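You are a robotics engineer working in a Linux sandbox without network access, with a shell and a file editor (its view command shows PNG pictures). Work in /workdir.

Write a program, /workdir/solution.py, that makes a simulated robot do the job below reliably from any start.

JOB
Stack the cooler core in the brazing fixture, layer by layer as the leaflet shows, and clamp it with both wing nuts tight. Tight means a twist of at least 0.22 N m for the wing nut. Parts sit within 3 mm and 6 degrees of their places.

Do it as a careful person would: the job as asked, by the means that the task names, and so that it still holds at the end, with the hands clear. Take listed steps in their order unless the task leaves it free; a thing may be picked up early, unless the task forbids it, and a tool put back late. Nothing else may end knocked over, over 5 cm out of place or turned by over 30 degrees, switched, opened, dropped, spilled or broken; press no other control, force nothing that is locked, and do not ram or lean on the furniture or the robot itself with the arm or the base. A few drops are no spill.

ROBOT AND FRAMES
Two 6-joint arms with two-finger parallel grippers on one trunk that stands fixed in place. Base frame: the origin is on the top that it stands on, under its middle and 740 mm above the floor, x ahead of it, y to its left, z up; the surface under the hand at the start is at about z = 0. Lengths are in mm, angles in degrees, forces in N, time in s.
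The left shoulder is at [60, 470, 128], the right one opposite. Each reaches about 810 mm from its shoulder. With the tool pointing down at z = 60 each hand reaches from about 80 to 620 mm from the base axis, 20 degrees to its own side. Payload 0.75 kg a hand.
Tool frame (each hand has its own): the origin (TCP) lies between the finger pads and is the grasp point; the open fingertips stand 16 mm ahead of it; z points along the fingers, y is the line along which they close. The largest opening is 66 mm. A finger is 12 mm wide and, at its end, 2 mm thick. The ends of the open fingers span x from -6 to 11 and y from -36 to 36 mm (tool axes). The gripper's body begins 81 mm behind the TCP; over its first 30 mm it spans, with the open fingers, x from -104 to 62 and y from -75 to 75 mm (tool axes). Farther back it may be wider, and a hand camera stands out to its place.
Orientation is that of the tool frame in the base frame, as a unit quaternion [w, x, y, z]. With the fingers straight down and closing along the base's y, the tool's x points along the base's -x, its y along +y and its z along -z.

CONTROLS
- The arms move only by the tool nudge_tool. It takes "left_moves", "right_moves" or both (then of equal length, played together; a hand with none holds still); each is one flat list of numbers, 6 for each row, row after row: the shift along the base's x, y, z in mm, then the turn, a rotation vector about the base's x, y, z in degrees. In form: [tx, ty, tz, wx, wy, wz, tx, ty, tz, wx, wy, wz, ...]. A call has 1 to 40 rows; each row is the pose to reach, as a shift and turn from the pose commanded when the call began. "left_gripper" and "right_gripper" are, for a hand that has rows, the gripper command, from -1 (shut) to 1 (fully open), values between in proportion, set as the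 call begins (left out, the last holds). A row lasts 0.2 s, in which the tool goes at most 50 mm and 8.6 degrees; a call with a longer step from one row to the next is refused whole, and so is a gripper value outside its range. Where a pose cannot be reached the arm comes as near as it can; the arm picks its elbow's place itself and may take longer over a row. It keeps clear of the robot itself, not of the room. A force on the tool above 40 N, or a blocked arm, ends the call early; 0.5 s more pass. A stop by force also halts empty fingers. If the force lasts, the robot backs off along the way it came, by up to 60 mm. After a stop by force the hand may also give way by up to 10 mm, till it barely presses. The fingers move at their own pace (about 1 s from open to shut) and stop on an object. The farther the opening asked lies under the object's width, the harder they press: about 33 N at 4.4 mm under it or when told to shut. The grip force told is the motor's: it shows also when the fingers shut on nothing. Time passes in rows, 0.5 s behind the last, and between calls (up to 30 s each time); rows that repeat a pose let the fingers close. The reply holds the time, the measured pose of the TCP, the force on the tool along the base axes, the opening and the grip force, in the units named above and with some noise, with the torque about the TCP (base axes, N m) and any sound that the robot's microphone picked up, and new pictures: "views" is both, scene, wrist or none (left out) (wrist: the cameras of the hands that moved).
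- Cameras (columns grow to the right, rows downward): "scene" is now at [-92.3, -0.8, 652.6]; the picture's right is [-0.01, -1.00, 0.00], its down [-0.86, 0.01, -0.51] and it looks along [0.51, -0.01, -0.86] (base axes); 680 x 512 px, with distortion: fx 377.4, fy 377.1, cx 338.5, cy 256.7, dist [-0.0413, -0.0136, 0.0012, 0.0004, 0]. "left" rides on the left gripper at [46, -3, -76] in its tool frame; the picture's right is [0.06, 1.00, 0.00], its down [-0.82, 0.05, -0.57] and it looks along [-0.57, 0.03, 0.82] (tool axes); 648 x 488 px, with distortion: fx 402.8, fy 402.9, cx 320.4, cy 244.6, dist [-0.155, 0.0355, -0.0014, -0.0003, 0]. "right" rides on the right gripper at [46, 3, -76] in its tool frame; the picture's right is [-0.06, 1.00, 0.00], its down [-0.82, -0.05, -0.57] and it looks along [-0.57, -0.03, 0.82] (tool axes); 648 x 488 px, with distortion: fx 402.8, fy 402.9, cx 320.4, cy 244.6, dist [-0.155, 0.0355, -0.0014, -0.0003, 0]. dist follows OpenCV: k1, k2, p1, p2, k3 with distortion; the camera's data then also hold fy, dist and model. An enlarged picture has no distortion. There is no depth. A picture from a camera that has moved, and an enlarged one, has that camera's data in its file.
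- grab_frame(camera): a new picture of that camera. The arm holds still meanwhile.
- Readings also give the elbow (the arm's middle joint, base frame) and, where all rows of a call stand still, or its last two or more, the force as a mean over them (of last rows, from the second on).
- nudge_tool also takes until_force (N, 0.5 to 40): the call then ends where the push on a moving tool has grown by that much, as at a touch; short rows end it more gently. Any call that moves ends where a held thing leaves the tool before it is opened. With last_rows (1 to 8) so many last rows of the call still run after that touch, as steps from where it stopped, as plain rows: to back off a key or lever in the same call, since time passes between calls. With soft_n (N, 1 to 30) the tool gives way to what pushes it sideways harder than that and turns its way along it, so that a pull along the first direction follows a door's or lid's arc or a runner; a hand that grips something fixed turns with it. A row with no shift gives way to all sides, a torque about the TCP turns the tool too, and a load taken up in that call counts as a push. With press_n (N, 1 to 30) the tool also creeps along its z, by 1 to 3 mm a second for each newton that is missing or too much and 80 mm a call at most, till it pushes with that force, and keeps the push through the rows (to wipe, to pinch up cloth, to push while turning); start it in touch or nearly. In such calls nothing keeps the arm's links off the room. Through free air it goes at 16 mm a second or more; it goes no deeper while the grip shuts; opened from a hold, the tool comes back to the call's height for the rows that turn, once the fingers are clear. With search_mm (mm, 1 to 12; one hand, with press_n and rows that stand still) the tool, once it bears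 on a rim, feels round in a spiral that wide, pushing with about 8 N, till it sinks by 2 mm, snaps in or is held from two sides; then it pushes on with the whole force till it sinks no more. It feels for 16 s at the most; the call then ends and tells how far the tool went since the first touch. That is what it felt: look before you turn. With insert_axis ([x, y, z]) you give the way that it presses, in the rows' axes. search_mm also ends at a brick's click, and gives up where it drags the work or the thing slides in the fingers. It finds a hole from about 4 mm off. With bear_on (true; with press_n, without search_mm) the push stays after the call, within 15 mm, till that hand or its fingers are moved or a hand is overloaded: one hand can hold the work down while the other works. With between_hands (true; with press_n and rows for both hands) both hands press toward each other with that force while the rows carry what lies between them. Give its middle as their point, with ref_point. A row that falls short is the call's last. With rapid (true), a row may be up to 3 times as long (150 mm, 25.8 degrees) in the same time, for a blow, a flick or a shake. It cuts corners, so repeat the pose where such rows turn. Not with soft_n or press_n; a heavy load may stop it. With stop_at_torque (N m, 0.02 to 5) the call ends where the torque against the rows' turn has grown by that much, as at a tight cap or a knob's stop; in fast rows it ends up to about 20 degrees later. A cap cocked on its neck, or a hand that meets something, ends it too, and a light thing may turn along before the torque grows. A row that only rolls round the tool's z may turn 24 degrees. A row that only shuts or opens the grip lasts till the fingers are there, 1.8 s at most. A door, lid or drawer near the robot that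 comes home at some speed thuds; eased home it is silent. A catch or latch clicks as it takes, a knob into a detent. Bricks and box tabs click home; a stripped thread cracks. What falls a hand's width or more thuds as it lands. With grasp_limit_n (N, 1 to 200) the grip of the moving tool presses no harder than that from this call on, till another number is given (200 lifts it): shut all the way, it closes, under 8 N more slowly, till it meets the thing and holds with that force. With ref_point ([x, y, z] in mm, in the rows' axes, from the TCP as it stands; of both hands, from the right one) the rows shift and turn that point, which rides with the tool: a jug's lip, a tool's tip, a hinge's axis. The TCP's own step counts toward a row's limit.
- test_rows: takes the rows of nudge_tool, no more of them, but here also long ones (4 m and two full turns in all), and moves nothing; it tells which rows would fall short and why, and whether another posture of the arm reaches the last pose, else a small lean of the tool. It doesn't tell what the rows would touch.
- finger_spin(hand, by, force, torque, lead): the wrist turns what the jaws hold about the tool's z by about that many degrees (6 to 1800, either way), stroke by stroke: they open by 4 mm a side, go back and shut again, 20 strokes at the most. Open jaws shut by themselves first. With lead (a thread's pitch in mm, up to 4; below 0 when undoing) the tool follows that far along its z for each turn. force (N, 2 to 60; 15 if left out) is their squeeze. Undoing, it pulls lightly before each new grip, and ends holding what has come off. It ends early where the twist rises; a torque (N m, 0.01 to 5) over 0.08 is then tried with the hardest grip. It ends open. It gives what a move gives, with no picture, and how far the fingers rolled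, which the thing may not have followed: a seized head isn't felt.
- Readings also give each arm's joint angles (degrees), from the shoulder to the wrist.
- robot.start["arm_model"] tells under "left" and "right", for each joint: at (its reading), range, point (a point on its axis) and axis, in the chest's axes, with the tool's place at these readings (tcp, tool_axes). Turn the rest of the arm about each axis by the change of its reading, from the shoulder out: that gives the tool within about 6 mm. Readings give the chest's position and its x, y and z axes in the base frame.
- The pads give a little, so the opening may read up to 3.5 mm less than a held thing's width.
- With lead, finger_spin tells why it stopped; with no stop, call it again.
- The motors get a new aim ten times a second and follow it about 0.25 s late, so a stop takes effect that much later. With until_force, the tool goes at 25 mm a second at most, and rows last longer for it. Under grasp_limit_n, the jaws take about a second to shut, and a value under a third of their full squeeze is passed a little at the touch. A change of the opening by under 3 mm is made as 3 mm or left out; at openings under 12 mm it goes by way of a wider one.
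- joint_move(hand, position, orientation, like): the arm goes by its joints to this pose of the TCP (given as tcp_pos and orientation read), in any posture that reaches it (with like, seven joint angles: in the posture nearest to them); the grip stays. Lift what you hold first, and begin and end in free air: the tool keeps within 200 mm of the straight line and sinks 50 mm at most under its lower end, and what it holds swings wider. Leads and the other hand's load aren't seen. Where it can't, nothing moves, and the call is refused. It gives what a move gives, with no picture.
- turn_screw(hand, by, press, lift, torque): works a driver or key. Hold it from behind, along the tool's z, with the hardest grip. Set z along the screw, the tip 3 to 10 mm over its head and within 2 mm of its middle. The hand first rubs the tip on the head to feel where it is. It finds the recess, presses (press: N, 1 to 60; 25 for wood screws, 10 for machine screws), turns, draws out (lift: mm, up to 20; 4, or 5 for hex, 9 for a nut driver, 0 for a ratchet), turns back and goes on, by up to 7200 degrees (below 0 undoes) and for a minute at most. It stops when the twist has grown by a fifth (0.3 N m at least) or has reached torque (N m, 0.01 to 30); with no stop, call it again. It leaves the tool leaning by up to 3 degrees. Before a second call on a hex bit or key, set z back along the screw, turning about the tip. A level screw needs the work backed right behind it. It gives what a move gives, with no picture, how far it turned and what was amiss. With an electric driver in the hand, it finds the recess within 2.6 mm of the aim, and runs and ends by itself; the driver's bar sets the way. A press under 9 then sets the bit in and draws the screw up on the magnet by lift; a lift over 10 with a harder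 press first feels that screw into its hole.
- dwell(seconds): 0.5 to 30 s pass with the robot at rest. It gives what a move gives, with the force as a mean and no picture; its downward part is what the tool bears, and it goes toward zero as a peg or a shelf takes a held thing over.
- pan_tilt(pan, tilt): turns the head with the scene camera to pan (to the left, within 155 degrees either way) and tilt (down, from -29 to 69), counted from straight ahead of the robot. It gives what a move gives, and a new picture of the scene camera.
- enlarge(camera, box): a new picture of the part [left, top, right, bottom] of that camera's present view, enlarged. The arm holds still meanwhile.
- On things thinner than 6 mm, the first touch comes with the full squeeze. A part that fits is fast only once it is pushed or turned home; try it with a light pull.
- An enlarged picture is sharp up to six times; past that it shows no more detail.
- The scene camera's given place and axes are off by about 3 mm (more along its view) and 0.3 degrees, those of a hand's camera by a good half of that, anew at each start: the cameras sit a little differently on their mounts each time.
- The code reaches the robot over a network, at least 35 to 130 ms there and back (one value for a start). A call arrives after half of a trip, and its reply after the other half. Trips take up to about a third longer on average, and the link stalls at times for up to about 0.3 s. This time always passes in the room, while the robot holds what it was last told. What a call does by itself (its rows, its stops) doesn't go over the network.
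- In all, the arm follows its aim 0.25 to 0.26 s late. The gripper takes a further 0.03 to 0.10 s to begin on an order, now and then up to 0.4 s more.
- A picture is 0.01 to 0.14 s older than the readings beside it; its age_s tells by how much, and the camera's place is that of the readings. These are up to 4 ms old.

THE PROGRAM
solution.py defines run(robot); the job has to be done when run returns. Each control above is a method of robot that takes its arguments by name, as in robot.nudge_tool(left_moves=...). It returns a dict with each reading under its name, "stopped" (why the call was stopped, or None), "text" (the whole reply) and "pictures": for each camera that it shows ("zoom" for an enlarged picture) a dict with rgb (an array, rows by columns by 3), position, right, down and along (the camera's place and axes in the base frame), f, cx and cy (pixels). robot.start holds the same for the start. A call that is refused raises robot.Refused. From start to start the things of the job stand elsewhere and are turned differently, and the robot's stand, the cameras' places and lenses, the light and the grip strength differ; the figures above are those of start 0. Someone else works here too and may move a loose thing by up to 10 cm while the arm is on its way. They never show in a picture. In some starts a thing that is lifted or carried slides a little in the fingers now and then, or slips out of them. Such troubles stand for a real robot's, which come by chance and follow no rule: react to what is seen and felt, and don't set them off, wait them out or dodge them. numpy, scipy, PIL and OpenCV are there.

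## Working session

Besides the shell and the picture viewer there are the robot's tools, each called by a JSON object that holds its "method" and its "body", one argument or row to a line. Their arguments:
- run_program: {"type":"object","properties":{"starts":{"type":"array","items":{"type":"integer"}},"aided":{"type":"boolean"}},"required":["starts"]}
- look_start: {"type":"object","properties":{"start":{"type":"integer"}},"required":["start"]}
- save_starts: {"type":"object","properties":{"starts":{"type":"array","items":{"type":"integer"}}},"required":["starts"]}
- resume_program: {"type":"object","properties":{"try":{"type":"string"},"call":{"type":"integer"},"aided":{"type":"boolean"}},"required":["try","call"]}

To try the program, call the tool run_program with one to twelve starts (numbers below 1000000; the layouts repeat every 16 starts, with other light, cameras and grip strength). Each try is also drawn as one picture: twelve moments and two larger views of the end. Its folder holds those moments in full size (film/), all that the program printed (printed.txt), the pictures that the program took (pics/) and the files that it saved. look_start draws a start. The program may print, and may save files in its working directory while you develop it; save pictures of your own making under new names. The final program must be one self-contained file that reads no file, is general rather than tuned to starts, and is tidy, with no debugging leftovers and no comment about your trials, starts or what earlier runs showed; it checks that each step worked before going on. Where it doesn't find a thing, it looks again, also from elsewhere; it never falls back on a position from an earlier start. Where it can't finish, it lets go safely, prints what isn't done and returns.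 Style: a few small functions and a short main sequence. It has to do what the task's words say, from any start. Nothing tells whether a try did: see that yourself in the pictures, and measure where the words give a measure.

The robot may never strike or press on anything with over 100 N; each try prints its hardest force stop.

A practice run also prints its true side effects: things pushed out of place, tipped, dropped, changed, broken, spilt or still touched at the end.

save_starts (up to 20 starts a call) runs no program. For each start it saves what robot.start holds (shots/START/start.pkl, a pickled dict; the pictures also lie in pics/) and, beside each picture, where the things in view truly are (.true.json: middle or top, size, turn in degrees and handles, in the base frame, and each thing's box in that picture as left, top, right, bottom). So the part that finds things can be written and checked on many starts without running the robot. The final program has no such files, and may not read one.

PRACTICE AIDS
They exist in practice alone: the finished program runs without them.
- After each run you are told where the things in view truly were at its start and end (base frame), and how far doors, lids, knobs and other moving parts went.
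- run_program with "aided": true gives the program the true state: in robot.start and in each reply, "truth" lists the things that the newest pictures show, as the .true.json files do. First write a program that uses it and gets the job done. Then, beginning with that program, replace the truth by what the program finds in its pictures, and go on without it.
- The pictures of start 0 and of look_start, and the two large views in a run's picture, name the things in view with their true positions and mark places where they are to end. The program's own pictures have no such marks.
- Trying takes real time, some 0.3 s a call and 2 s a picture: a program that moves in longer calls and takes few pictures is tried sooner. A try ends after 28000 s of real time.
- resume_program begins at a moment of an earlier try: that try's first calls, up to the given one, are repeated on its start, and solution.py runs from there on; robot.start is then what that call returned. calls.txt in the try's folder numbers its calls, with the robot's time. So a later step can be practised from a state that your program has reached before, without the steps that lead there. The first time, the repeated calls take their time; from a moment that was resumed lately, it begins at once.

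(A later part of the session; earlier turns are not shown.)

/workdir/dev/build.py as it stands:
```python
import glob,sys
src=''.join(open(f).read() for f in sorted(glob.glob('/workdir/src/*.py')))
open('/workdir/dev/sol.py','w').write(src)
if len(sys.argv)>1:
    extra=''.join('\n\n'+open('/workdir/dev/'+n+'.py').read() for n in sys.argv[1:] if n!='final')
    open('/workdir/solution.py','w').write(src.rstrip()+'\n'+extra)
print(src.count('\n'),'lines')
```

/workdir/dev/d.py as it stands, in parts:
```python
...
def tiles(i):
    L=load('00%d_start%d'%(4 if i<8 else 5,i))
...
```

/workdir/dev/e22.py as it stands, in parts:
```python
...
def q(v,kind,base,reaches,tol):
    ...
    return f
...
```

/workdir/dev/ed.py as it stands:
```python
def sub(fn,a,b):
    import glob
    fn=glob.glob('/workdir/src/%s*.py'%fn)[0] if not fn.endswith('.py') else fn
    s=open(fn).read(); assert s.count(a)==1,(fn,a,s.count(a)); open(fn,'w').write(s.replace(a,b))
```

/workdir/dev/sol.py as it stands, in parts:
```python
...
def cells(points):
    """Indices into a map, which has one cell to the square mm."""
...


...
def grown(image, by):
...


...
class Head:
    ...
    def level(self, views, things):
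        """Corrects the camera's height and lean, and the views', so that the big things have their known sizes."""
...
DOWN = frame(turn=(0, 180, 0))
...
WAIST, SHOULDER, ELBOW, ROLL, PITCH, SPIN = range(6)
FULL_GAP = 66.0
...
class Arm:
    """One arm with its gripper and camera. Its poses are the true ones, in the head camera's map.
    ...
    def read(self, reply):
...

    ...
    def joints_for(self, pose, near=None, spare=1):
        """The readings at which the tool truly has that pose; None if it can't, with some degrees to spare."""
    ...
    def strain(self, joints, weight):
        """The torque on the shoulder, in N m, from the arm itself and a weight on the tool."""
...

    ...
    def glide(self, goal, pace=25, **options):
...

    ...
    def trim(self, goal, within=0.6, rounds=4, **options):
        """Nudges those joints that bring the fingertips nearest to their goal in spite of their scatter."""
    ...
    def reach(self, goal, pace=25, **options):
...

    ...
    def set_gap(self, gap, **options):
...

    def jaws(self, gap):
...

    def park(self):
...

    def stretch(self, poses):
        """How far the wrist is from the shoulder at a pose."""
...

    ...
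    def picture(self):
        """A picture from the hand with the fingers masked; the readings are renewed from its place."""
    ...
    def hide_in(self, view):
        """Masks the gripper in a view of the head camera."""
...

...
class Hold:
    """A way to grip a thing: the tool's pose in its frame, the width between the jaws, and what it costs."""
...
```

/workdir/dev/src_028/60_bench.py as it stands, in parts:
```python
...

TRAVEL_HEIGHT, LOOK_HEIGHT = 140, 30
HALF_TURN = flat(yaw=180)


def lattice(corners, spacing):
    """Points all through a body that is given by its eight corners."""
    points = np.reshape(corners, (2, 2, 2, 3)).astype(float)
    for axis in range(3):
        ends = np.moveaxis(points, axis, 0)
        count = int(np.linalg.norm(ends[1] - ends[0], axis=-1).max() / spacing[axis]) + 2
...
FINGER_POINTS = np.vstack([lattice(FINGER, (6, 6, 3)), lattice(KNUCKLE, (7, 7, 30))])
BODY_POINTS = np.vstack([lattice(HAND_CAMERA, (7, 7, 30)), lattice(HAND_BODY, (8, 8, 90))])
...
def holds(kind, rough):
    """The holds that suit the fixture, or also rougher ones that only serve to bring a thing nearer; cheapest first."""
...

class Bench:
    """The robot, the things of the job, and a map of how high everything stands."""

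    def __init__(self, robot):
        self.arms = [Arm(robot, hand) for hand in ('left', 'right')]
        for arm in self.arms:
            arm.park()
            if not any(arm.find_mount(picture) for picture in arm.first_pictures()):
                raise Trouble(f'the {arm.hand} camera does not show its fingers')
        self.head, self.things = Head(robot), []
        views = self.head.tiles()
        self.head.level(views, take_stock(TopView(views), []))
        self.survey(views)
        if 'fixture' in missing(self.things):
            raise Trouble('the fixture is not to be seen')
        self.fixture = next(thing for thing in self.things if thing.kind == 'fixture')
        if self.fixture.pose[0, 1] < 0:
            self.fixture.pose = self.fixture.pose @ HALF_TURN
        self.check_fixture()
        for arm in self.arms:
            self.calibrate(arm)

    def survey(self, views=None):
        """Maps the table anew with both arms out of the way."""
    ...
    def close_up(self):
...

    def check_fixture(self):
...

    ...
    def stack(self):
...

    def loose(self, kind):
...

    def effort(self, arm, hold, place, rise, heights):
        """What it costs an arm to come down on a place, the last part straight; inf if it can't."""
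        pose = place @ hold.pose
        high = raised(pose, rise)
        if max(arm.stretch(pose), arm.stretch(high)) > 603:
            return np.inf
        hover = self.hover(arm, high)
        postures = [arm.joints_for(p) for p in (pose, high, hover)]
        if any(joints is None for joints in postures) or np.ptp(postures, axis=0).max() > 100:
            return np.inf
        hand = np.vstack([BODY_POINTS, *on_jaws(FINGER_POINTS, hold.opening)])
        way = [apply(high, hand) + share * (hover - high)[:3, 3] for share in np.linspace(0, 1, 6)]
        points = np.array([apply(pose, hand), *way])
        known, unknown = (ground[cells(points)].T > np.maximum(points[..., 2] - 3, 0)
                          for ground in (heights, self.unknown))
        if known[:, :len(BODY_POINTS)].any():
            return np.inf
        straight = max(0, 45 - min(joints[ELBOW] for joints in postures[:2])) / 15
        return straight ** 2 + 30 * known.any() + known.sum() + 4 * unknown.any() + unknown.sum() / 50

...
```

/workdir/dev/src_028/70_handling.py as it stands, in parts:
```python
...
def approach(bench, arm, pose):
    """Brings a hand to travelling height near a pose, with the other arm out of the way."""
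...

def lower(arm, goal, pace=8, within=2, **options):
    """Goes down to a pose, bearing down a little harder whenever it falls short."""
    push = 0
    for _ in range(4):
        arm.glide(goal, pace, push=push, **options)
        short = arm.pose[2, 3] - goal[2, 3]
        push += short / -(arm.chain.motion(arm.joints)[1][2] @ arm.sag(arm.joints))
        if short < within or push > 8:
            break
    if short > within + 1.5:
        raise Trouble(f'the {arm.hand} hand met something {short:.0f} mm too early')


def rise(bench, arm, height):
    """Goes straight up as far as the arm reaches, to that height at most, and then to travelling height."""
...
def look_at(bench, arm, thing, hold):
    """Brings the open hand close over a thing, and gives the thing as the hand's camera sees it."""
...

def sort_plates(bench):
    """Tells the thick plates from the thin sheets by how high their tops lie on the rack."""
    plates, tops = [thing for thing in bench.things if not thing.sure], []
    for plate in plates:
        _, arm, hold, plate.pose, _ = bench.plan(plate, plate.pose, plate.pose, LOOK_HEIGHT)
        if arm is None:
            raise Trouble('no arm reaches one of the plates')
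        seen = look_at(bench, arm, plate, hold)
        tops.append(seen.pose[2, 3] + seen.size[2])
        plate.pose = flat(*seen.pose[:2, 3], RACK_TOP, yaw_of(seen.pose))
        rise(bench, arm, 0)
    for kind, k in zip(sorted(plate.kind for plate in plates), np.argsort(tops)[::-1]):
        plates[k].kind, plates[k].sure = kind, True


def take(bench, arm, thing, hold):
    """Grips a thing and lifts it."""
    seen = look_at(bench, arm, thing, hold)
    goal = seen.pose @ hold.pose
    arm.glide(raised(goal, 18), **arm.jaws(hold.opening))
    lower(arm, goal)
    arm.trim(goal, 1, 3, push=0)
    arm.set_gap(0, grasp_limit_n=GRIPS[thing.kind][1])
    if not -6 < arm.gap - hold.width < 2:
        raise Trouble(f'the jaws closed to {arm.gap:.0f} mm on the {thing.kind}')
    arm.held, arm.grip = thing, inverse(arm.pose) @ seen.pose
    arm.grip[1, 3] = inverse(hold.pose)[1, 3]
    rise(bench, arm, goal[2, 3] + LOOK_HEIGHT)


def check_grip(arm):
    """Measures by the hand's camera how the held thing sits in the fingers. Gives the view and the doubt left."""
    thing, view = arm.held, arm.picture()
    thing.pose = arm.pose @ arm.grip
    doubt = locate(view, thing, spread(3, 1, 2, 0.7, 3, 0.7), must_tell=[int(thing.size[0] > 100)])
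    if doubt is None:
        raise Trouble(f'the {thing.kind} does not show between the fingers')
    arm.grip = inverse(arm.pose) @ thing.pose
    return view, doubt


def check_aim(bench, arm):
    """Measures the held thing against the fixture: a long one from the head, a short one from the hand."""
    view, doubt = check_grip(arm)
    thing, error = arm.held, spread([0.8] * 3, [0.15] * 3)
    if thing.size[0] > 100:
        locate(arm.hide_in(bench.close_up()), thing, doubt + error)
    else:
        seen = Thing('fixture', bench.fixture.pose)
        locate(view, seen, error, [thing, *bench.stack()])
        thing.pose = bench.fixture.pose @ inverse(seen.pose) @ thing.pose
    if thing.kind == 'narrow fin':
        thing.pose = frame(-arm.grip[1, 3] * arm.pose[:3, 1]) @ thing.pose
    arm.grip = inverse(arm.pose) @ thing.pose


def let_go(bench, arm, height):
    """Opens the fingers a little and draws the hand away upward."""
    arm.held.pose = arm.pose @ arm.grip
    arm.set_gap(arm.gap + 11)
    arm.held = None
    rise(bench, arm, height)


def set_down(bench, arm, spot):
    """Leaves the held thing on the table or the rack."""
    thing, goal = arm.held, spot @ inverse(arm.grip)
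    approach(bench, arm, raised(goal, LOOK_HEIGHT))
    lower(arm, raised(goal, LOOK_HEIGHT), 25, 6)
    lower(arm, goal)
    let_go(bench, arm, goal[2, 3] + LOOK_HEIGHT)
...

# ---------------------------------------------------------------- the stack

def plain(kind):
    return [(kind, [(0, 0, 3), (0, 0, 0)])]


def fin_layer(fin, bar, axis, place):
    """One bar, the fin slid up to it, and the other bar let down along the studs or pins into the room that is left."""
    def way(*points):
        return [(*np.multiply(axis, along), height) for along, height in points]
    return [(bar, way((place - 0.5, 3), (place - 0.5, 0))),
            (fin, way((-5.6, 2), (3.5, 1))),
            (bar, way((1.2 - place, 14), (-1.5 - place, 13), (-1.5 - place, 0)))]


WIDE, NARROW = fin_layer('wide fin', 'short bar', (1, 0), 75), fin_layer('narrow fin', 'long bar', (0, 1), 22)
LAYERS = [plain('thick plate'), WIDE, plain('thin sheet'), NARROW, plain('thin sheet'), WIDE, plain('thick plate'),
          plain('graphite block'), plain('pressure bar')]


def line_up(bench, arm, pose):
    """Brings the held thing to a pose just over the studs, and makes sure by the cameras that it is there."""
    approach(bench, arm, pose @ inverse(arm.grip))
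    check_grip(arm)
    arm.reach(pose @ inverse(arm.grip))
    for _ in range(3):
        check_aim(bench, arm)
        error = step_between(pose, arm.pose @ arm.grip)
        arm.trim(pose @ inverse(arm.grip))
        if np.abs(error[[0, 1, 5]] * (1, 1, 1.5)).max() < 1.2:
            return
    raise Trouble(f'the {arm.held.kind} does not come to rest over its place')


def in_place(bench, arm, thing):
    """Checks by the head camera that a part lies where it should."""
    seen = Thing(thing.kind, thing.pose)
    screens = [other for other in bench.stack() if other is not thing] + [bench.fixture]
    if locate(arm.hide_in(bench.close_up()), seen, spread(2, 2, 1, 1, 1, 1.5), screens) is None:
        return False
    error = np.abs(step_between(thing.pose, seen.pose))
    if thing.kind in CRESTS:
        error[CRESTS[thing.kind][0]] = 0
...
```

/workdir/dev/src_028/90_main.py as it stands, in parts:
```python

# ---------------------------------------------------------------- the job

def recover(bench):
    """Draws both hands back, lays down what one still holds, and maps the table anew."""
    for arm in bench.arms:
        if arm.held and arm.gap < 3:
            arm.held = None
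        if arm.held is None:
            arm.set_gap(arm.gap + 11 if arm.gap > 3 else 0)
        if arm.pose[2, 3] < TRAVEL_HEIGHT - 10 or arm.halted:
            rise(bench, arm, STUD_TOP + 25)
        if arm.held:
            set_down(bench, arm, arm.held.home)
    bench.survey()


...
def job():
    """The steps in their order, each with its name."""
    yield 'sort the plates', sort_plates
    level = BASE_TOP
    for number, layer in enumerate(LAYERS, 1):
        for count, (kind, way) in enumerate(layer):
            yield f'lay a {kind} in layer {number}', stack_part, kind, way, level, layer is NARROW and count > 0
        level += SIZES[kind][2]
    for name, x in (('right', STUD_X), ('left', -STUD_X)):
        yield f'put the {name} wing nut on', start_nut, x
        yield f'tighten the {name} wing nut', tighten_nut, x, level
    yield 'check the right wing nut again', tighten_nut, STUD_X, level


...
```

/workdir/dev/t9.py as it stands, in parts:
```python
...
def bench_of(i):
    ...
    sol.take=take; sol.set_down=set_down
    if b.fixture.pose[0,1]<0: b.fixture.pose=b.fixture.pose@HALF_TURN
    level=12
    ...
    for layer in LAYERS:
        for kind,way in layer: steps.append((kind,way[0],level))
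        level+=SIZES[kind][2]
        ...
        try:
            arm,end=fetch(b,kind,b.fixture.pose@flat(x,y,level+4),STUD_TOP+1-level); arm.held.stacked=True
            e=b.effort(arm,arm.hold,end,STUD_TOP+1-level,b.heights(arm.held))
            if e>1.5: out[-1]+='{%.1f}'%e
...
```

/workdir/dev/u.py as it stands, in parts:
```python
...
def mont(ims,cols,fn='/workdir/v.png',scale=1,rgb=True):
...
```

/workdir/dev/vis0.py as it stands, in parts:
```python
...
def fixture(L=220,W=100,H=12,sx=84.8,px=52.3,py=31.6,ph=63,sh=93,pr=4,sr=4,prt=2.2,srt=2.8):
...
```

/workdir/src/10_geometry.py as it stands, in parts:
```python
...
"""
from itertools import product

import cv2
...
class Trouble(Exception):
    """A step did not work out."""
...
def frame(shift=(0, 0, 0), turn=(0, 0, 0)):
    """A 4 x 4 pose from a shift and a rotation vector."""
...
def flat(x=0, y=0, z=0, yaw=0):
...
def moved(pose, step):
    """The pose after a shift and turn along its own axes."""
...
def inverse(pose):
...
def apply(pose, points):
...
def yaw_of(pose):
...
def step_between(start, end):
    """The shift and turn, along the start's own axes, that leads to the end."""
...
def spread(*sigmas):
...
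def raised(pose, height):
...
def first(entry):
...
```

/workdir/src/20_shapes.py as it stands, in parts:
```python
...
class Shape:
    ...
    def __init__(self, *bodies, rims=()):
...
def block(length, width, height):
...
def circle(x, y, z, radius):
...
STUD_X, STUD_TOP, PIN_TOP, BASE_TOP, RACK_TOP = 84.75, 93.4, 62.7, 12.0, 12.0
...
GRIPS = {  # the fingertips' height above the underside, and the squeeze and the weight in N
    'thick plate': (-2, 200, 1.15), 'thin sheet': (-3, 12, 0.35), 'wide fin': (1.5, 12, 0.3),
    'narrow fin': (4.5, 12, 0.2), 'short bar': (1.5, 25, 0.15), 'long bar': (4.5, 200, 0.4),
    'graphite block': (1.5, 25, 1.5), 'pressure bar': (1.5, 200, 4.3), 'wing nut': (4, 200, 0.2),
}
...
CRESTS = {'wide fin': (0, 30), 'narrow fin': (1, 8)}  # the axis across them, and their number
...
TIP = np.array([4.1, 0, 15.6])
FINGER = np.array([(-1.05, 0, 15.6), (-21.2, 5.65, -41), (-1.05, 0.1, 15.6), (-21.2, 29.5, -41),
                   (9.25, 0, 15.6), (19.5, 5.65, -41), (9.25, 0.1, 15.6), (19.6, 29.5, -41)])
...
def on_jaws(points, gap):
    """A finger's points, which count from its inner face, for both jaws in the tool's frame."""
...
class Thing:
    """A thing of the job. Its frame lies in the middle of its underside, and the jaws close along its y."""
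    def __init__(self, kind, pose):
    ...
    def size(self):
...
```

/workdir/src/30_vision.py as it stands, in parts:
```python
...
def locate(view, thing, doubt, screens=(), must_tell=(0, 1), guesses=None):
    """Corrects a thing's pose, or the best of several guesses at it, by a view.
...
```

View /workdir/v.png

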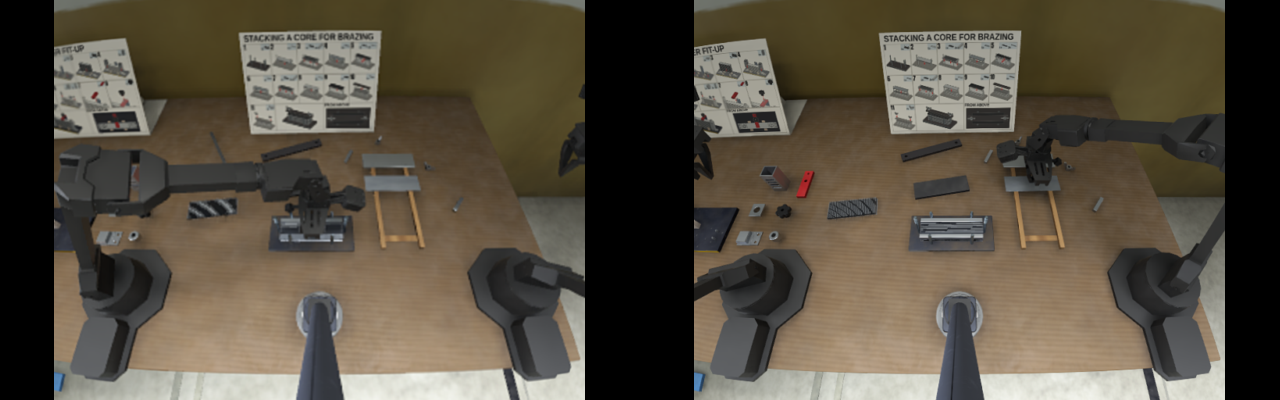

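```bash
cd /workdir/dev; cat > p4.py <<'E'
from ed import sub
# ---- bench
sub('60','TRAVEL_HEIGHT, LOOK_HEIGHT = 140, 30\nHALF_TURN = flat(yaw=180)\n',
'''TRAVEL_HEIGHT, LOOK_HEIGHT = 140, 30
MOST_STRAIN = 11.8  # N m that a shoulder surely lifts
SPARE = np.array([7, 7, 1, 7, 7, 7])  # degrees that a plan leaves to each joint's limit
HALF_TURN = flat(yaw=180)


def both_ways(pose):
    return pose, pose @ HALF_TURN
''')
s=open('/workdir/src/60_bench.py').read()
a=s.index('    def effort('); 
s=s[:a]+'''    def effort(self, arm, hold, place, rise, heights, weight):
        """What it costs an arm to come down on a place with a weight, the last part straight; inf if it can't."""
        pose = place @ hold.pose
        high = raised(pose, rise)
        if max(arm.stretch(pose), arm.stretch(high)) > 603:
            return np.inf
        hover = self.hover(arm, high)
        postures = [arm.joints_for(p, spare=SPARE) for p in (pose, high, hover)]
        if (any(joints is None or arm.strain(joints, weight) > MOST_STRAIN for joints in postures)
                or np.ptp(postures, axis=0).max() > 100):
            return np.inf
        hand = np.vstack([BODY_POINTS, *on_jaws(FINGER_POINTS, hold.opening)])
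        way = [apply(high, hand) + share * (hover - high)[:3, 3] for share in np.linspace(0, 1, 6)]
        points = np.array([apply(pose, hand), *way])
        known, unknown = (ground[cells(points)].T > np.maximum(points[..., 2] - 3, 0)
                          for ground in (heights, self.unknown))
        if known[:, :len(BODY_POINTS)].any():
            return np.inf
        straight = max(0, 45 - min(joints[ELBOW] for joints in postures[:2])) / 15
        return straight ** 2 + 30 * known.any() + known.sum() + 4 * unknown.any() + unknown.sum() / 50

    def plan(self, thing, start, goal, rise=LOOK_HEIGHT, rough=False, sliding=False):
        """The cheapest way to carry or slide a thing between two poses."""
        best, heights, weight = Plan(np.inf), self.heights(without=thing), 0 if sliding else thing.weight
        for hold, arm in product(holds(thing.kind, rough), self.arms):
            if hold.cost >= best.cost:
                break
            starts = [(self.effort(arm, hold, pose, LOOK_HEIGHT, heights, weight), pose) for pose in both_ways(start)]
            if hold.cost + min(map(first, starts)) < best.cost:
                ends = [(self.effort(arm, hold, pose, rise, heights, weight), pose) for pose in both_ways(goal)]
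                for (taking, taken), (leaving, left) in (zip if sliding else product)(starts, ends):
                    best = min(best, Plan(hold.cost + taking + leaving, thing, arm, hold, taken, left, sliding), key=first)
        return best

    def bare(self, thing, margin):
        """A test of whether a thing would have bare table round it at a pose."""
        taken = grown(np.uint8(np.maximum(self.unknown, self.heights(without=thing)) > 0), margin)
        outline = lattice(block(*thing.size), (10, 10, 99))
        return lambda pose: not taken[cells(apply(pose, outline))].any()

    def free_spots(self, thing):
        """Bare places on the table for a thing, those that both arms reach best coming first."""
        spots = [flat(x, y, 0, yaw) for x, y, yaw in product(range(140, 480, 20), range(-300, 301, 20), (0, 45, 90, 135))]
        return sorted(filter(self.bare(thing, 16), spots), key=lambda spot: max(arm.stretch(spot @ DOWN) for arm in self.arms))

    def slides(self, thing):
        """Places to which a thing can be slid over bare table, as near to each arm as may be."""
        bare, spots = self.bare(thing, 6), []
        for step in circle(0, 0, 0, 10):
            spots += takewhile(bare, (frame(step * count) @ thing.pose for count in range(1, 21)))
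        return [spot for arm in self.arms
                for spot in sorted(spots, key=lambda spot: max(arm.stretch(spot @ DOWN), 440))[:9:4]]

    def relays(self, thing):
        """Plans that only bring a thing to a handier place."""
        if thing.weight > 2:
            yield from (self.plan(thing, thing.pose, spot, sliding=True) for spot in self.slides(thing))
        if thing.kind != 'thin sheet':
            yield from (self.plan(thing, thing.pose, spot, rough=True) for spot in self.free_spots(thing)[:40:5])
'''
s=s.replace('''class Bench:
''','''Plan = namedtuple('Plan', 'cost thing arm hold start end sliding', defaults=[None] * 6)


class Bench:
''')
s=s.replace("        self.arms = [Arm(robot, hand) for hand in ('left', 'right')]\n","        self.robot, self.arms = robot, [Arm(robot, hand) for hand in ('left', 'right')]\n")
open('/workdir/src/60_bench.py','w').write(s)
sub('10','from itertools import product\n','from collections import namedtuple\nfrom itertools import product, takewhile\n')

s=open('/workdir/src/70_handling.py').read()
a=s.index('def sort_plates'); b=s.index('def check_grip')
s=s[:a]+'''def sort_plates(bench):
    """Tells the thick plates from the thin sheets by how high their tops lie on the rack."""
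    plates, tops = [thing for thing in bench.things if not thing.sure], []
    for plate in plates:
        plan = bench.plan(plate, plate.pose, plate.pose, sliding=True)
        if plan.arm is None:
            raise Trouble('no arm reaches one of the plates')
        plate.pose = plan.start
        seen = look_at(bench, plan.arm, plate, plan.hold)
        tops.append(seen.pose[2, 3] + seen.size[2])
        plate.pose = flat(*seen.pose[:2, 3], RACK_TOP, yaw_of(seen.pose))
        rise(bench, plan.arm, 0)
    for kind, k in zip(sorted(plate.kind for plate in plates), np.argsort(tops)[::-1]):
        plates[k].kind, plates[k].sure = kind, True


def take(bench, plan):
    """Grips a thing; the jaws centre and square it."""
    thing, arm, hold = plan.thing, plan.arm, plan.hold
    thing.pose = plan.start
    goal = look_at(bench, arm, thing, hold).pose @ hold.pose
    arm.glide(raised(goal, 18), **arm.jaws(hold.opening))
    lower(arm, goal)
    arm.trim(goal, 1, 3, push=0)
    arm.set_gap(0, grasp_limit_n=GRIPS[thing.kind][1])
    if not -6 < arm.gap - hold.width < 2:
        raise Trouble(f'the jaws closed to {arm.gap:.0f} mm on the {thing.kind}')
    arm.hold, arm.grip = hold, moved(np.eye(4), step_between(arm.pose, goal) * (1, 0, 1, 0, 1, 0)) @ inverse(hold.pose)
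    if plan.sliding:
        arm.glide(raised(plan.end @ inverse(arm.grip), 1), 10, push=0)
    arm.held = thing


'''+s[b:]
a=s.index('def check_grip'); b=s.index('# ---------------------------------------------------------------- the stack')
s=s[:a]+'''def check_grip(arm):
    """Measures by the hand's camera how the held thing sits in the fingers. Gives the view and the doubt left."""
    thing, view = arm.held, arm.picture()
    thing.pose = arm.pose @ arm.grip
    doubt = locate(view, thing, spread(3, 1, 2, 0.7, 3, 0.7), must_tell=[int(thing.size[0] > 100)])
    if doubt is None:
        raise Trouble(f'the {thing.kind} does not show between the fingers')
    arm.grip = inverse(arm.pose) @ thing.pose
    return view, doubt


def check_aim(bench, arm):
    """Measures the held thing against the fixture: a long one from the head, a short one from the hand."""
    thing, error = arm.held, spread([0.8] * 3, [0.15] * 3)
    if thing.kind in CRESTS:
        seen = Thing(thing.kind, arm.pose @ arm.grip)
        locate(arm.hide_in(bench.close_up()), seen, spread(3, 1.5, 1, 1, 1, 1.5))
        arm.grip = arm.grip @ flat(x=step_between(arm.pose @ arm.grip, seen.pose)[0])
        return
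    view, doubt = check_grip(arm)
    if thing.size[0] > 100:
        locate(arm.hide_in(bench.close_up()), thing, doubt + error)
    else:
        seen = Thing('fixture', bench.fixture.pose)
        locate(view, seen, error, [thing, *bench.stack()])
        thing.pose = bench.fixture.pose @ inverse(seen.pose) @ thing.pose
    arm.grip = inverse(arm.pose) @ thing.pose


def let_go(bench, arm, height):
    """Opens the fingers a little and draws the hand away upward."""
    thing, arm.held = arm.held, None
    thing.pose = arm.pose @ arm.grip
    arm.set_gap(arm.gap + 11)
    rise(bench, arm, height)


def set_down(bench, arm, spot, sliding=False):
    """Leaves the held thing on the table or the rack."""
    thing, goal = arm.held, spot @ inverse(arm.grip)
    if not sliding:
        approach(bench, arm, raised(goal, LOOK_HEIGHT))
        lower(arm, raised(goal, LOOK_HEIGHT), 25, 6)
        lower(arm, goal, slack=20)
    let_go(bench, arm, goal[2, 3] + LOOK_HEIGHT)
    thing.pose = thing.home = flat(*thing.pose[:2, 3], spot[2, 3], yaw_of(thing.pose))


def put_back(bench, arm):
    """Leaves the held thing where it came from, or else on a free spot."""
    thing, heights = arm.held, bench.heights(without=arm.held)
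    spots = [pose for spot in (thing.home, *bench.free_spots(thing)[:100:5]) for pose in both_ways(spot)]
    set_down(bench, arm, min(spots, key=lambda spot: max(bench.effort(arm, arm.hold, spot, LOOK_HEIGHT, heights, 0), 8)))


def fetch(bench, kind, goal, clearance):
    """Takes the handiest thing of a kind in a grip that suits the goal, by way of another spot if need be.

    Gives the arm, and the goal turned the way round that suits it.
    """
    if not bench.loose(kind):
        raise Trouble(f'no {kind} is to be seen')
    direct = plan = min((bench.plan(thing, thing.pose, goal, clearance) for thing in bench.loose(kind)), key=first)
    for relay in (relay for thing in bench.loose(kind) if direct.cost > 5 for relay in bench.relays(thing)):
        if relay.cost + 4 < plan.cost:
            cost = relay.cost + 4 + bench.plan(relay.thing, relay.end, goal, clearance).cost
            plan = min(plan, relay._replace(cost=cost), key=first)
    if plan.arm is None:
        raise Trouble(f'no arm can bring the {kind} to its place')
    take(bench, plan)
    if not plan.sliding:
        rise(bench, plan.arm, plan.arm.pose[2, 3] + LOOK_HEIGHT)
    if plan is direct:
        return plan.arm, plan.end
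    set_down(bench, plan.arm, plan.end, plan.sliding)
    return fetch(bench, kind, goal, clearance)


'''+s[b:]
a=s.index('def plain(kind)')
s=s[:a]+'''def plain(kind):
    return [(kind, (0, 0), [(0, 0, 0)])]


def fin_layer(fin, bar, axis, place):
    """One bar, the fin slid up to it, and the other bar let down along the studs or pins into the room that is left.

    Each part comes with its place and with the points of its way there, in the fixture's frame.
    """
    def part(kind, along, *way):
        return kind, np.multiply(axis, along), [(*np.multiply(axis, along + off), height) for off, height in way]
    return [part(bar, place, (-0.5, 1)), part(fin, 0, (-5.6, 2), (3.5, 1)),
            part(bar, -place, (1.2, 14), (-1.5, 13), (-0.9, 1))]


WIDE, NARROW = fin_layer('wide fin', 'short bar', (1, 0), 75), fin_layer('narrow fin', 'long bar', (0, 1), 22)
LAYERS = [plain('thick plate'), WIDE, plain('thin sheet'), NARROW, plain('thin sheet'), WIDE, plain('thick plate'),
          plain('graphite block'), plain('pressure bar')]


def line_up(bench, arm, pose):
    """Brings the held thing to a pose just over the studs, and makes sure by the cameras that it is there."""
    approach(bench, arm, pose @ inverse(arm.grip))
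    if arm.held.kind not in CRESTS:
        check_grip(arm)
    arm.reach(pose @ inverse(arm.grip))
    for _ in range(4):
        check_aim(bench, arm)
        error = step_between(pose, arm.pose @ arm.grip)
        arm.trim(pose @ inverse(arm.grip))
        if np.abs(error[[0, 1, 5]] * (1, 1, 1.5)).max() < 1.2:
            return
    raise Trouble(f'the {arm.held.kind} does not come to rest over its place')


def in_place(bench, thing, place):
    """Checks by the head camera that a part lies at its place."""
    seen = Thing(thing.kind, place)
    if locate(bench.close_up(), seen, spread(2, 2, 1, 1, 1, 1.5), [*bench.stack(), bench.fixture]) is None:
        return False
    limits = [4.5 if length <= 10 else 2.5 for length in thing.size[:2]] + [2.5, 6, 3, 4]
    if thing.kind in CRESTS:
        limits[:2] = 3.5, 9
    return (np.abs(step_between(place, seen.pose)) < limits).all()


def stack_part(bench, kind, place, way, level, crowded):
    """Brings a part and lowers it, along the points of its way, onto the layer whose top is at that level."""
    planned = bench.fixture.pose @ flat(*way[0][:2], level + 4 - min(GRIPS[kind][0], 0))
    arm, entry = fetch(bench, kind, planned, STUD_TOP + 1 - level)
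    thing, turn = arm.held, inverse(planned) @ entry
    line_up(bench, arm, raised(entry, STUD_TOP + 1 - level))
    tips = apply(inverse(arm.grip), FINGER[[0, 4]])[:, 2].min()
    lowest = max(0, 0.7 + 10 * crowded - tips)
    poses = [bench.fixture.pose @ flat(x, y, level + max(z, lowest)) @ turn @ inverse(arm.grip) for x, y, z in way]
    for count, pose in enumerate(poses):
        lower(arm, pose, 3 if count else 8, slack=5.5)
    if kind in ('short bar', 'long bar'):
        arm.trim(poses[-1], 0.8, 3, push=0)
    let_go(bench, arm, STUD_TOP + 25)
    arm.park()
    thing.pose = bench.fixture.pose @ flat(*place, level)
    if not in_place(bench, thing, thing.pose):
        thing.astray = True
        raise Trouble(f'the {kind} does not lie in its place')
    thing.stacked = True
'''
s=s.replace('''def lower(arm, goal, pace=8, within=2, **options):
    """Goes down to a pose, bearing down a little harder whenever it falls short."""''','''def lower(arm, goal, pace=8, within=2, slack=0, **options):
    """Goes down to a pose, bearing down a little harder whenever it falls short; it may end slack mm above it."""''')
s=s.replace("    if short > within + 1.5:\n","    if short > max(within + 1.5, slack):\n")
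open('/workdir/src/70_handling.py','w').write(s)

s=open('/workdir/src/90_main.py').read()
a=s.index('def recover'); b=s.index('def job')
s=s[:a]+'''def withdraw(bench):
    """Draws both hands back and lays down what one still holds."""
    for arm in bench.arms:
        if arm.held is None and 3 < arm.gap < FULL_GAP - 4:
            arm.set_gap(arm.gap + 11)
        if arm.pose[2, 3] < TRAVEL_HEIGHT - 10 or arm.halted:
            rise(bench, arm, STUD_TOP + 25)
        if arm.held:
            put_back(bench, arm)
    for arm in bench.arms:
        arm.park()


def recover(bench):
    withdraw(bench)
    bench.survey()
    bench.check_fixture()


def persist(bench, step, *details):
    """Tries a step till it works, with a new look at the table after each failure."""
    for attempt in range(TRIES):
        try:
            if attempt:
                recover(bench)
            return step(bench, *details)
        except (Trouble, bench.robot.Refused) as trouble:
            print(f'Trouble: {trouble}.')
    raise Trouble('the step keeps failing')


'''+s[b:]
s=s.replace("# ---------------------------------------------------------------- the job\n","# ---------------------------------------------------------------- the job\n\nTRIES = 6\n\n")
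s=s.replace('''        for count, (kind, way) in enumerate(layer):
            yield f'lay a {kind} in layer {number}', stack_part, kind, way, level, layer is NARROW and count > 0''','''        for count, (kind, place, way) in enumerate(layer):
            yield f'lay a {kind} in layer {number}', stack_part, kind, place, way, level, layer is NARROW and count > 0''')
open('/workdir/src/90_main.py','w').write(s)
E
python3 p4.py; python3 build.py
python3 - <<'E'
s=open('/workdir/dev/t9.py').read()
a=s.index('    def take('); b=s.index('    if b.fixture.pose[0,1]<0')
s=s[:a]+'''    def take(bench,plan):
        arm,thing,hold=plan.arm,plan.thing,plan.hold; thing.pose=plan.start
        arm.held=thing; h=hold.pose@frame(TIP); lean=np.degrees(np.arccos(-h[2,2]))
        e=b.effort(arm,hold,thing.pose,30,b.heights(thing),0); out.append('X' if hold.width!=thing.size[1] else 'ROLL' if abs(h[2,1])>.01 else '')
        out.append('%s%s:%s%s%s'%(thing.kind[0],thing.kind.split()[-1][0],arm.hand[0].upper(),'' if abs(lean)+abs(h[0,3])<.1 or thing.kind=='wing nut' and abs(lean)<.1 else '(%.0f°,%.0f)'%(lean,h[0,3]),'' if e<1.5 else '[%.1f@%d,%d]'%(e,*thing.pose[:2,3]))); arm.hold=hold
    def set_down(bench,arm,spot,sliding=False): out.append('%s%d,%d->%d,%d'%('SLIDE' if sliding else '',*arm.held.pose[:2,3],*spot[:2,3])); arm.held.pose=spot
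    sol.take=take; sol.set_down=set_down; sol.rise=lambda *a:None
'''+s[b:]
s=s.replace("for kind,way in layer","for kind,_,way in layer").replace("STUD_TOP+1-level,b.heights(arm.held))","STUD_TOP+1-level,b.heights(arm.held),0)")
open('/workdir/dev/t9.py','w').write(s)
E
(python3 t9.py 0 1 2 3 4 5 6 7 > o0.txt 2>&1 & python3 t9.py 8 9 10 11 12 13 14 15 > o1.txt 2>&1; wait); cat o0.txt o1.txt
```

```text
1530 lines
0 [259.  70.] [] 55s tp:R(20°,10){50.0} sb:L(10°,0) X sb:R(25°,0)[6.0@569,-139] 569,-139->140,0 pb:L(10°,0) SLIDE498,44->370,171 wn:R(5°,-4) 387,-440->140,0
1 [212.  19.] [] 35s tp:R(20°,10){50.0} pb:L(20°,10) wn:R(15°,-4) 547,-196->300,0
2 [261. -30.] [] 44s tp:R(20°,10){50.0} lb:L(20°,10) X 80,-345->160,0 sb:L(25°,0) wn:R[5.0@350,-496]
3 [261.  69.] [] 66s tp:R(20°,10){50.0} 484,-333->140,0 gb:L(5°,0)[8.5@558,159] SLIDE499,70->426,245 365,-311->140,0
4 [259.  69.] [] 26s tp:R(20°,10){50.0} sb:L(10°,0) pb:L(10°,0) SLIDE489,38->412,222 556,-279->140,0
5 [255. -34.] ['wing nut'] 55s tp:R(20°,10){50.0} X 75,-344->140,0 tp:R(5°,0)[4.7@556,-287] SLIDE500,-63->407,-102 !!no wing nut is to be seen
6 [260.  77.] [] 58s tp:R(20°,10){50.0} wf:L(15°,-10)[5.0@203,429] sb:L(20°,0)[1.7@525,42] pb:L(15°,0)[20.0@607,208] SLIDE607,208->473,343 wn:R(15°,-4) 630,-270->160,0
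7 [251.  70.] [] 33s tp:R(20°,10){50.0} pb:L(15°,0) 546,-348->140,0
8 [260.  20.] [] 50s tp:R(20°,10){50.0} lb:L(5°,10) pb:R(20°,0)[1.6@549,-18] SLIDE549,-18->429,-68 223,-365->140,0
9 [259.  72.] [] 49s tp:R(20°,10){50.0} 111,-251->140,0 !!no arm can bring the pressure bar to its place 306,-390->140,0
10 [263.  69.] [] 28s tp:R(20°,10){50.0} !!no arm can bring the pressure bar to its place 476,-243->140,0
11 [206.  22.] [] 24s tp:R(20°,10){50.0} lb:L(5°,0)[6.3@533,134] 191,-380->300,0
12 [257.  70.] [] 30s tp:R(20°,10){50.0} sb:L(15°,0) !!no arm can bring the pressure bar to its place 319,-301->140,0
13 [261.  70.] [] 42s tp:R(20°,10){50.0} lb:R(10°,-10) wf:L(0°,10) 560,-165->140,0 461,-358->140,0
14 [258.  69.] [] 54s tp:R(20°,10){50.0} lb:L(20°,10) SLIDE492,81->423,247 wn:R(10°,-4) 626,-234->160,0
15 [257.  71.] [] 56s tp:R(20°,10){50.0} 425,-59->140,0 lb:L(15°,10) sb:R(15°,0) 498,-11->160,0 pb:L(25°,20)[17.7@583,100] SLIDE583,100->441,241 476,-305->140,0
```

```bash
cd /workdir/dev; sed -i 's/flat(x,y,level+4)/flat(x,y,level+4-min(GRIPS[kind][0],0))/' t9.py; cat > e24.py <<'E'
from t9 import *
ims=[]
for i in (9,10,12):
    b=bench_of(i)
    if b.fixture.pose[0,1]<0: b.fixture.pose=b.fixture.pose@HALF_TURN
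    for t in b.things:
        if t.kind not in('fixture','pressure bar','wing nut'): t.stacked=True
    t=b.loose('pressure bar')[0]; H=b.heights(t); goal=b.fixture.pose@flat(0,0,69)
    im=np.dstack([np.clip(b.unknown*3,0,255),np.clip(b.heights()*8,0,255),H*0]).astype(np.uint8)
    print(i,t.pose[:2,3],yaw_of(t.pose))
    for s in b.slides(t):
        p=b.plan(t,t.pose,s,sliding=True); q=b.plan(t,s,goal,30)
        print('  ',s[:2,3].round(),p.cost,q.cost,[int(a.stretch(s@DOWN)) for a in b.arms])
        cv2.circle(im,tuple(int(v) for v in cells(s[:3,3])[::-1]),4,(255,255,255),-1)
    ims.append(im[::-1,::-1][:, 200:1100].copy())
mont(ims,2,scale=.6)
E
python3 e24.py
```

```text
9 [541.45  63.24] 71.85427558399212
   [400. 205.] inf 0.0 [437, 758]
   [421. 183.] inf 0.0 [466, 750]
   [428. 176.] inf 0.0 [476, 747]
   [394.   2.] inf 2.25 [579, 582]
   [412.  10.] inf 4.0 [584, 599]
   [541. -97.] inf 14.41326530612245 [747, 613]
10 [577.63 116.19] 72.77670030011437
   [436. 258.] inf 0.0 [437, 822]
   [450. 243.] inf 0.0 [457, 816]
   [464. 229.] inf 0.0 [476, 811]
   [436. -25.] inf 4.0 [626, 586]
   [505. -59.] inf 8.290816326530612 [695, 609]
   [402.  43.] inf 1.0 [551, 621]
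12 [582.38 -16.91] 102.07673331248088
   [441. 125.] inf 0.0 [519, 709]
   [506. 168.] inf 0.25 [543, 781]
   [416.  52.] inf 0.25 [553, 635]
   [ 506. -202.] inf 2.25 [809, 525]
   [ 521. -165.] inf 4.0 [787, 557]
   [ 498. -102.] inf 14.41326530612245 [723, 576]
```

View /workdir/v.png

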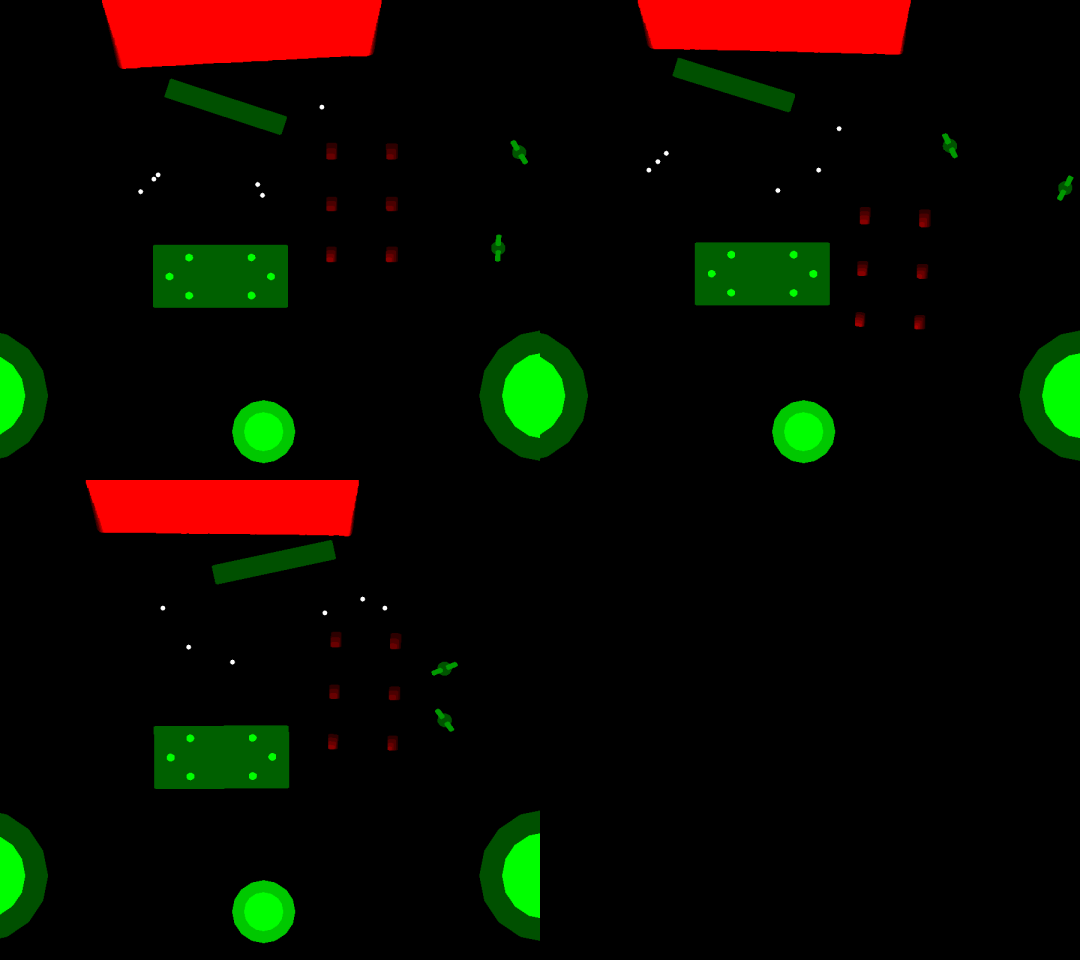

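```bash
cd /workdir/dev; cat > p5.py <<'E'
from ed import sub
sub('60','''        self.cost = (lean / 10) ** 2 + (offset / (7 if kind == 'pressure bar' else 12)) ** 2 + 6 * bool(roll) + crosswise
''','''        self.cost = (lean / 10) ** 2 + (offset / leeway) ** 2 + 6 * bool(roll) + crosswise
''')
sub('60','''    def __init__(self, kind, offset, lean, roll=0, crosswise=False):''','''    def __init__(self, kind, offset, lean, roll=0, crosswise=False, leeway=12):''')
sub('60','''def holds(kind, rough):
    """The holds that suit the fixture, or also rougher ones that only serve to bring a thing nearer; cheapest first."""
    offsets = {'wing nut': [-TIP[0]], 'short bar': [0]}.get(kind, [0, -10, 10, -20, 20])
    leans = range(-40, 41, 5) if rough else [0] if kind == 'wing nut' else range(-25, 26, 5)
    found = [Hold(kind, *choice) for choice in product(offsets, leans, (0, -1, 1) if rough else [0])]
''','''def holds(kind, rough, sliding):
    """The holds that suit the fixture, or also rougher ones that only serve to bring a thing nearer; cheapest first."""
    step, leeway = (35, 40) if sliding else (10, 7 if kind == 'pressure bar' else 12)
    offsets = {'wing nut': [-TIP[0]], 'short bar': [0]}.get(kind, range(-2 * step, 2 * step + 1, step))
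    leans = range(-40, 41, 5) if rough else [0] if kind == 'wing nut' else range(-25, 26, 5)
    found = [Hold(kind, *choice, leeway=leeway) for choice in product(offsets, leans, (0, -1, 1) if rough else [0])]
''')
sub('60',"holds(thing.kind, rough)","holds(thing.kind, rough, sliding)")
sub('70',"bench.plan(plate, plate.pose, plate.pose, sliding=True)","bench.plan(plate, plate.pose, plate.pose)")
E
python3 p5.py; python3 build.py; (python3 t9.py 0 1 2 3 4 5 6 7 > o0.txt 2>&1 & python3 t9.py 8 9 10 11 12 13 14 15 > o1.txt 2>&1; wait); cat o0.txt o1.txt
```

```text
1531 lines
0 [259.  70.] [] 17s sb:L(10°,0) X sb:R(25°,0)[6.0@569,-139] 569,-139->140,0 pb:L(5°,35) SLIDE498,44->370,171 wn:R(5°,-4) 387,-440->140,0
1 [212.  19.] [] 8s pb:L(5°,35) SLIDE511,89->438,264 wn:R(15°,-4) 547,-196->300,0
2 [261. -30.] [] 15s lb:L(20°,10) X 80,-345->160,0 sb:L(25°,0) wn:R[5.0@350,-496]
3 [261.  69.] [] 22s 484,-333->140,0 gb:L(5°,0)[8.5@558,159] SLIDE499,70->426,245 365,-311->140,0
4 [259.  69.] [] 13s sb:L(10°,0) pb:L(5°,35) SLIDE489,38->412,222 556,-279->140,0
5 [255. -34.] ['wing nut'] 9s X 75,-344->140,0 tp:R(5°,0)[4.7@556,-287] SLIDE500,-63->407,-102 !!no wing nut is to be seen
6 [260.  77.] [] 22s wf:L(15°,-10)[5.0@203,429] sb:L(20°,0)[1.7@525,42] pb:L(10°,70)[11.2@607,208] SLIDE607,208->473,343 wn:R(15°,-4) 630,-270->160,0
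7 [251.  70.] [] 3s pb:L(15°,0) 546,-348->140,0
8 [260.  20.] [] 11s lb:L(5°,10) pb:R(15°,35) SLIDE549,-18->429,-68 223,-365->140,0
9 [259.  72.] [] 12s 111,-251->140,0 pb:R(25°,70) SLIDE541,63->428,176 306,-390->140,0
10 [263.  69.] [] 6s !!no arm can bring the pressure bar to its place 476,-243->140,0
11 [206.  22.] [] 8s lb:L(5°,0)[6.3@533,134] 191,-380->300,0
12 [257.  70.] [] 5s sb:L(15°,0) pb:L(25°,70)[5.5@582,-16] SLIDE582,-16->440,124 319,-301->140,0
13 [261.  70.] [] 4s lb:R(10°,-10) wf:L(0°,10) 560,-165->140,0 461,-358->140,0
14 [258.  69.] [] 11s lb:L(20°,10) SLIDE492,81->423,247 wn:R(10°,-4) 626,-234->160,0
15 [257.  71.] [] 12s 425,-59->140,0 lb:L(15°,10) sb:R(15°,0) 498,-11->160,0 pb:L(15°,-70)[17.1@583,100] SLIDE583,100->441,241 476,-305->140,0
```

```bash
cd /workdir/dev; python3 - <<'E'
from ed import sub
sub('60',"self.plan(thing, thing.pose, spot, sliding=True)","self.plan(thing, thing.pose, spot, rough=True, sliding=True)")
E
python3 build.py; (python3 t9.py 10 6 > o0.txt 2>&1 & python3 t9.py 9 12 15 > o1.txt 2>&1; wait); cat o0.txt o1.txt; grep -n "pressure bar" -A22 ../runs/028_start32/trace.txt | tail -40 | cut -c1-200
```

```text
1531 lines
10 [263.  69.] [] 10s ROLL pb:L(11°,0)[5.7@577,116] SLIDE577,116->436,257 476,-243->140,0
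6 [260.  77.] [] 27s wf:L(15°,-10)[5.0@203,429] sb:L(20°,0)[1.7@525,42] ROLL pb:L(11°,35)[7.5@607,208] SLIDE607,208->473,343 wn:R(15°,-4) 630,-270->160,0
9 [259.  72.] [] 13s 111,-251->140,0 pb:R(25°,70) SLIDE541,63->428,176 306,-390->140,0
12 [257.  70.] [] 5s sb:L(15°,0) ROLL pb:L(18°,70) SLIDE582,-16->440,124 319,-301->140,0
15 [257.  71.] [] 14s 425,-59->140,0 lb:L(15°,10) sb:R(15°,0) 498,-11->160,0 ROLL pb:L(11°,-35)[6.2@583,100] SLIDE583,100->441,241 476,-305->140,0
374:== pressure bar @662 t1297
375: take left pressure bar [501.6  43.3   0. ] yaw 100 hold [0.  0.  2.4] lean 10 @662 t1297
376-  fit 126 @666 take_bearings q 0.84/178 s 0.83 x [-0.3 -0.1 -0.   0.  -0.  -0. ]
377-  lower z32 [ 1.2  0.8  2.2 -0.  -0.1 -0.1] @667
378:  fit 127 @668 look_at/hand pressure bar q 0.86/146 s 0.80 x [ 0.8  0.8 -0.5 -0.   0.   0.3]
379-  top 9.5
380-  lower z2 [ 0.6 -0.5  0.6 -0.  -0.1 -0. ] @670
381-  trim z2 [ 0.6 -0.5  0.6 -0.  -0.1 -0. ] @670
382-  @673 nudge_tool stopped: stopped in row 6 (left hand): the arm was blocked; the commanded pose is now the measured one stops so far: 1|stopped in row 6 (left hand): the arm was blocked; the comm
383-TROUBLE @673 t1322 the left arm was stopped: stopped in row 6 (left hand): the arm was blocked; the commanded pose is now the measured one
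384-  @674 nudge_tool stopped: None stops so far: 1
385-  @675 nudge_tool stopped: stopped in row 4 (left hand): the force on the tool passed its limit at 40 N (the readings are from after the stop); the commanded pose is now the measured one stops so 
```

```bash
cd /workdir/dev; python3 - <<'E'
from d import *
V,tr=tiles(0)
for t in tr[:4]: print(t)
print({k for t in tr for k in t})
E
grep -n -B14 -A3 "TROUBLE" ../runs/028_start37/trace.txt | sed -n 72,100p | cut -c1-170
```

```text
{'name': 'thick side plate', 'centre': [502.0, -165.0, 15.0], 'size': [160.0, 54.0, 5.0], 'yaw': -90.0, 'tilt': 0, 'foot_top_z': [12.0, 17.0]}
{'name': 'short bar', 'centre': [570.0, -140.0, 5.0], 'size': [10.0, 54.0, 10.0], 'yaw': 46.0, 'tilt': 0, 'foot_top_z': [0.0, 10.0]}
{'name': 'short bar', 'centre': [128.0, -176.0, 5.0], 'size': [10.0, 54.0, 10.0], 'yaw': -37.0, 'tilt': 0, 'foot_top_z': [0.0, 10.0]}
{'name': 'wide fin', 'centre': [321.0, 310.0, 5.0], 'size': [139.0, 54.0, 10.0], 'yaw': -93.0, 'tilt': 0, 'foot_top_z': [0.0, 10.0]}
{'yaw', 'size', 'centre', 'tilt', 'foot_top_z', 'name'}
256:TROUBLE @452 t861 the long bar does not lie in its place
257-survey @463 t874 missing ['long bar']
258-== long bar @463 t874
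259:TROUBLE @463 t874 no long bar is to be seen
260-survey @471 t878 missing ['long bar']
261-== long bar @471 t878
262:TROUBLE @471 t878 no long bar is to be seen
263-survey @479 t882 missing ['long bar']
264-== long bar @479 t882
```

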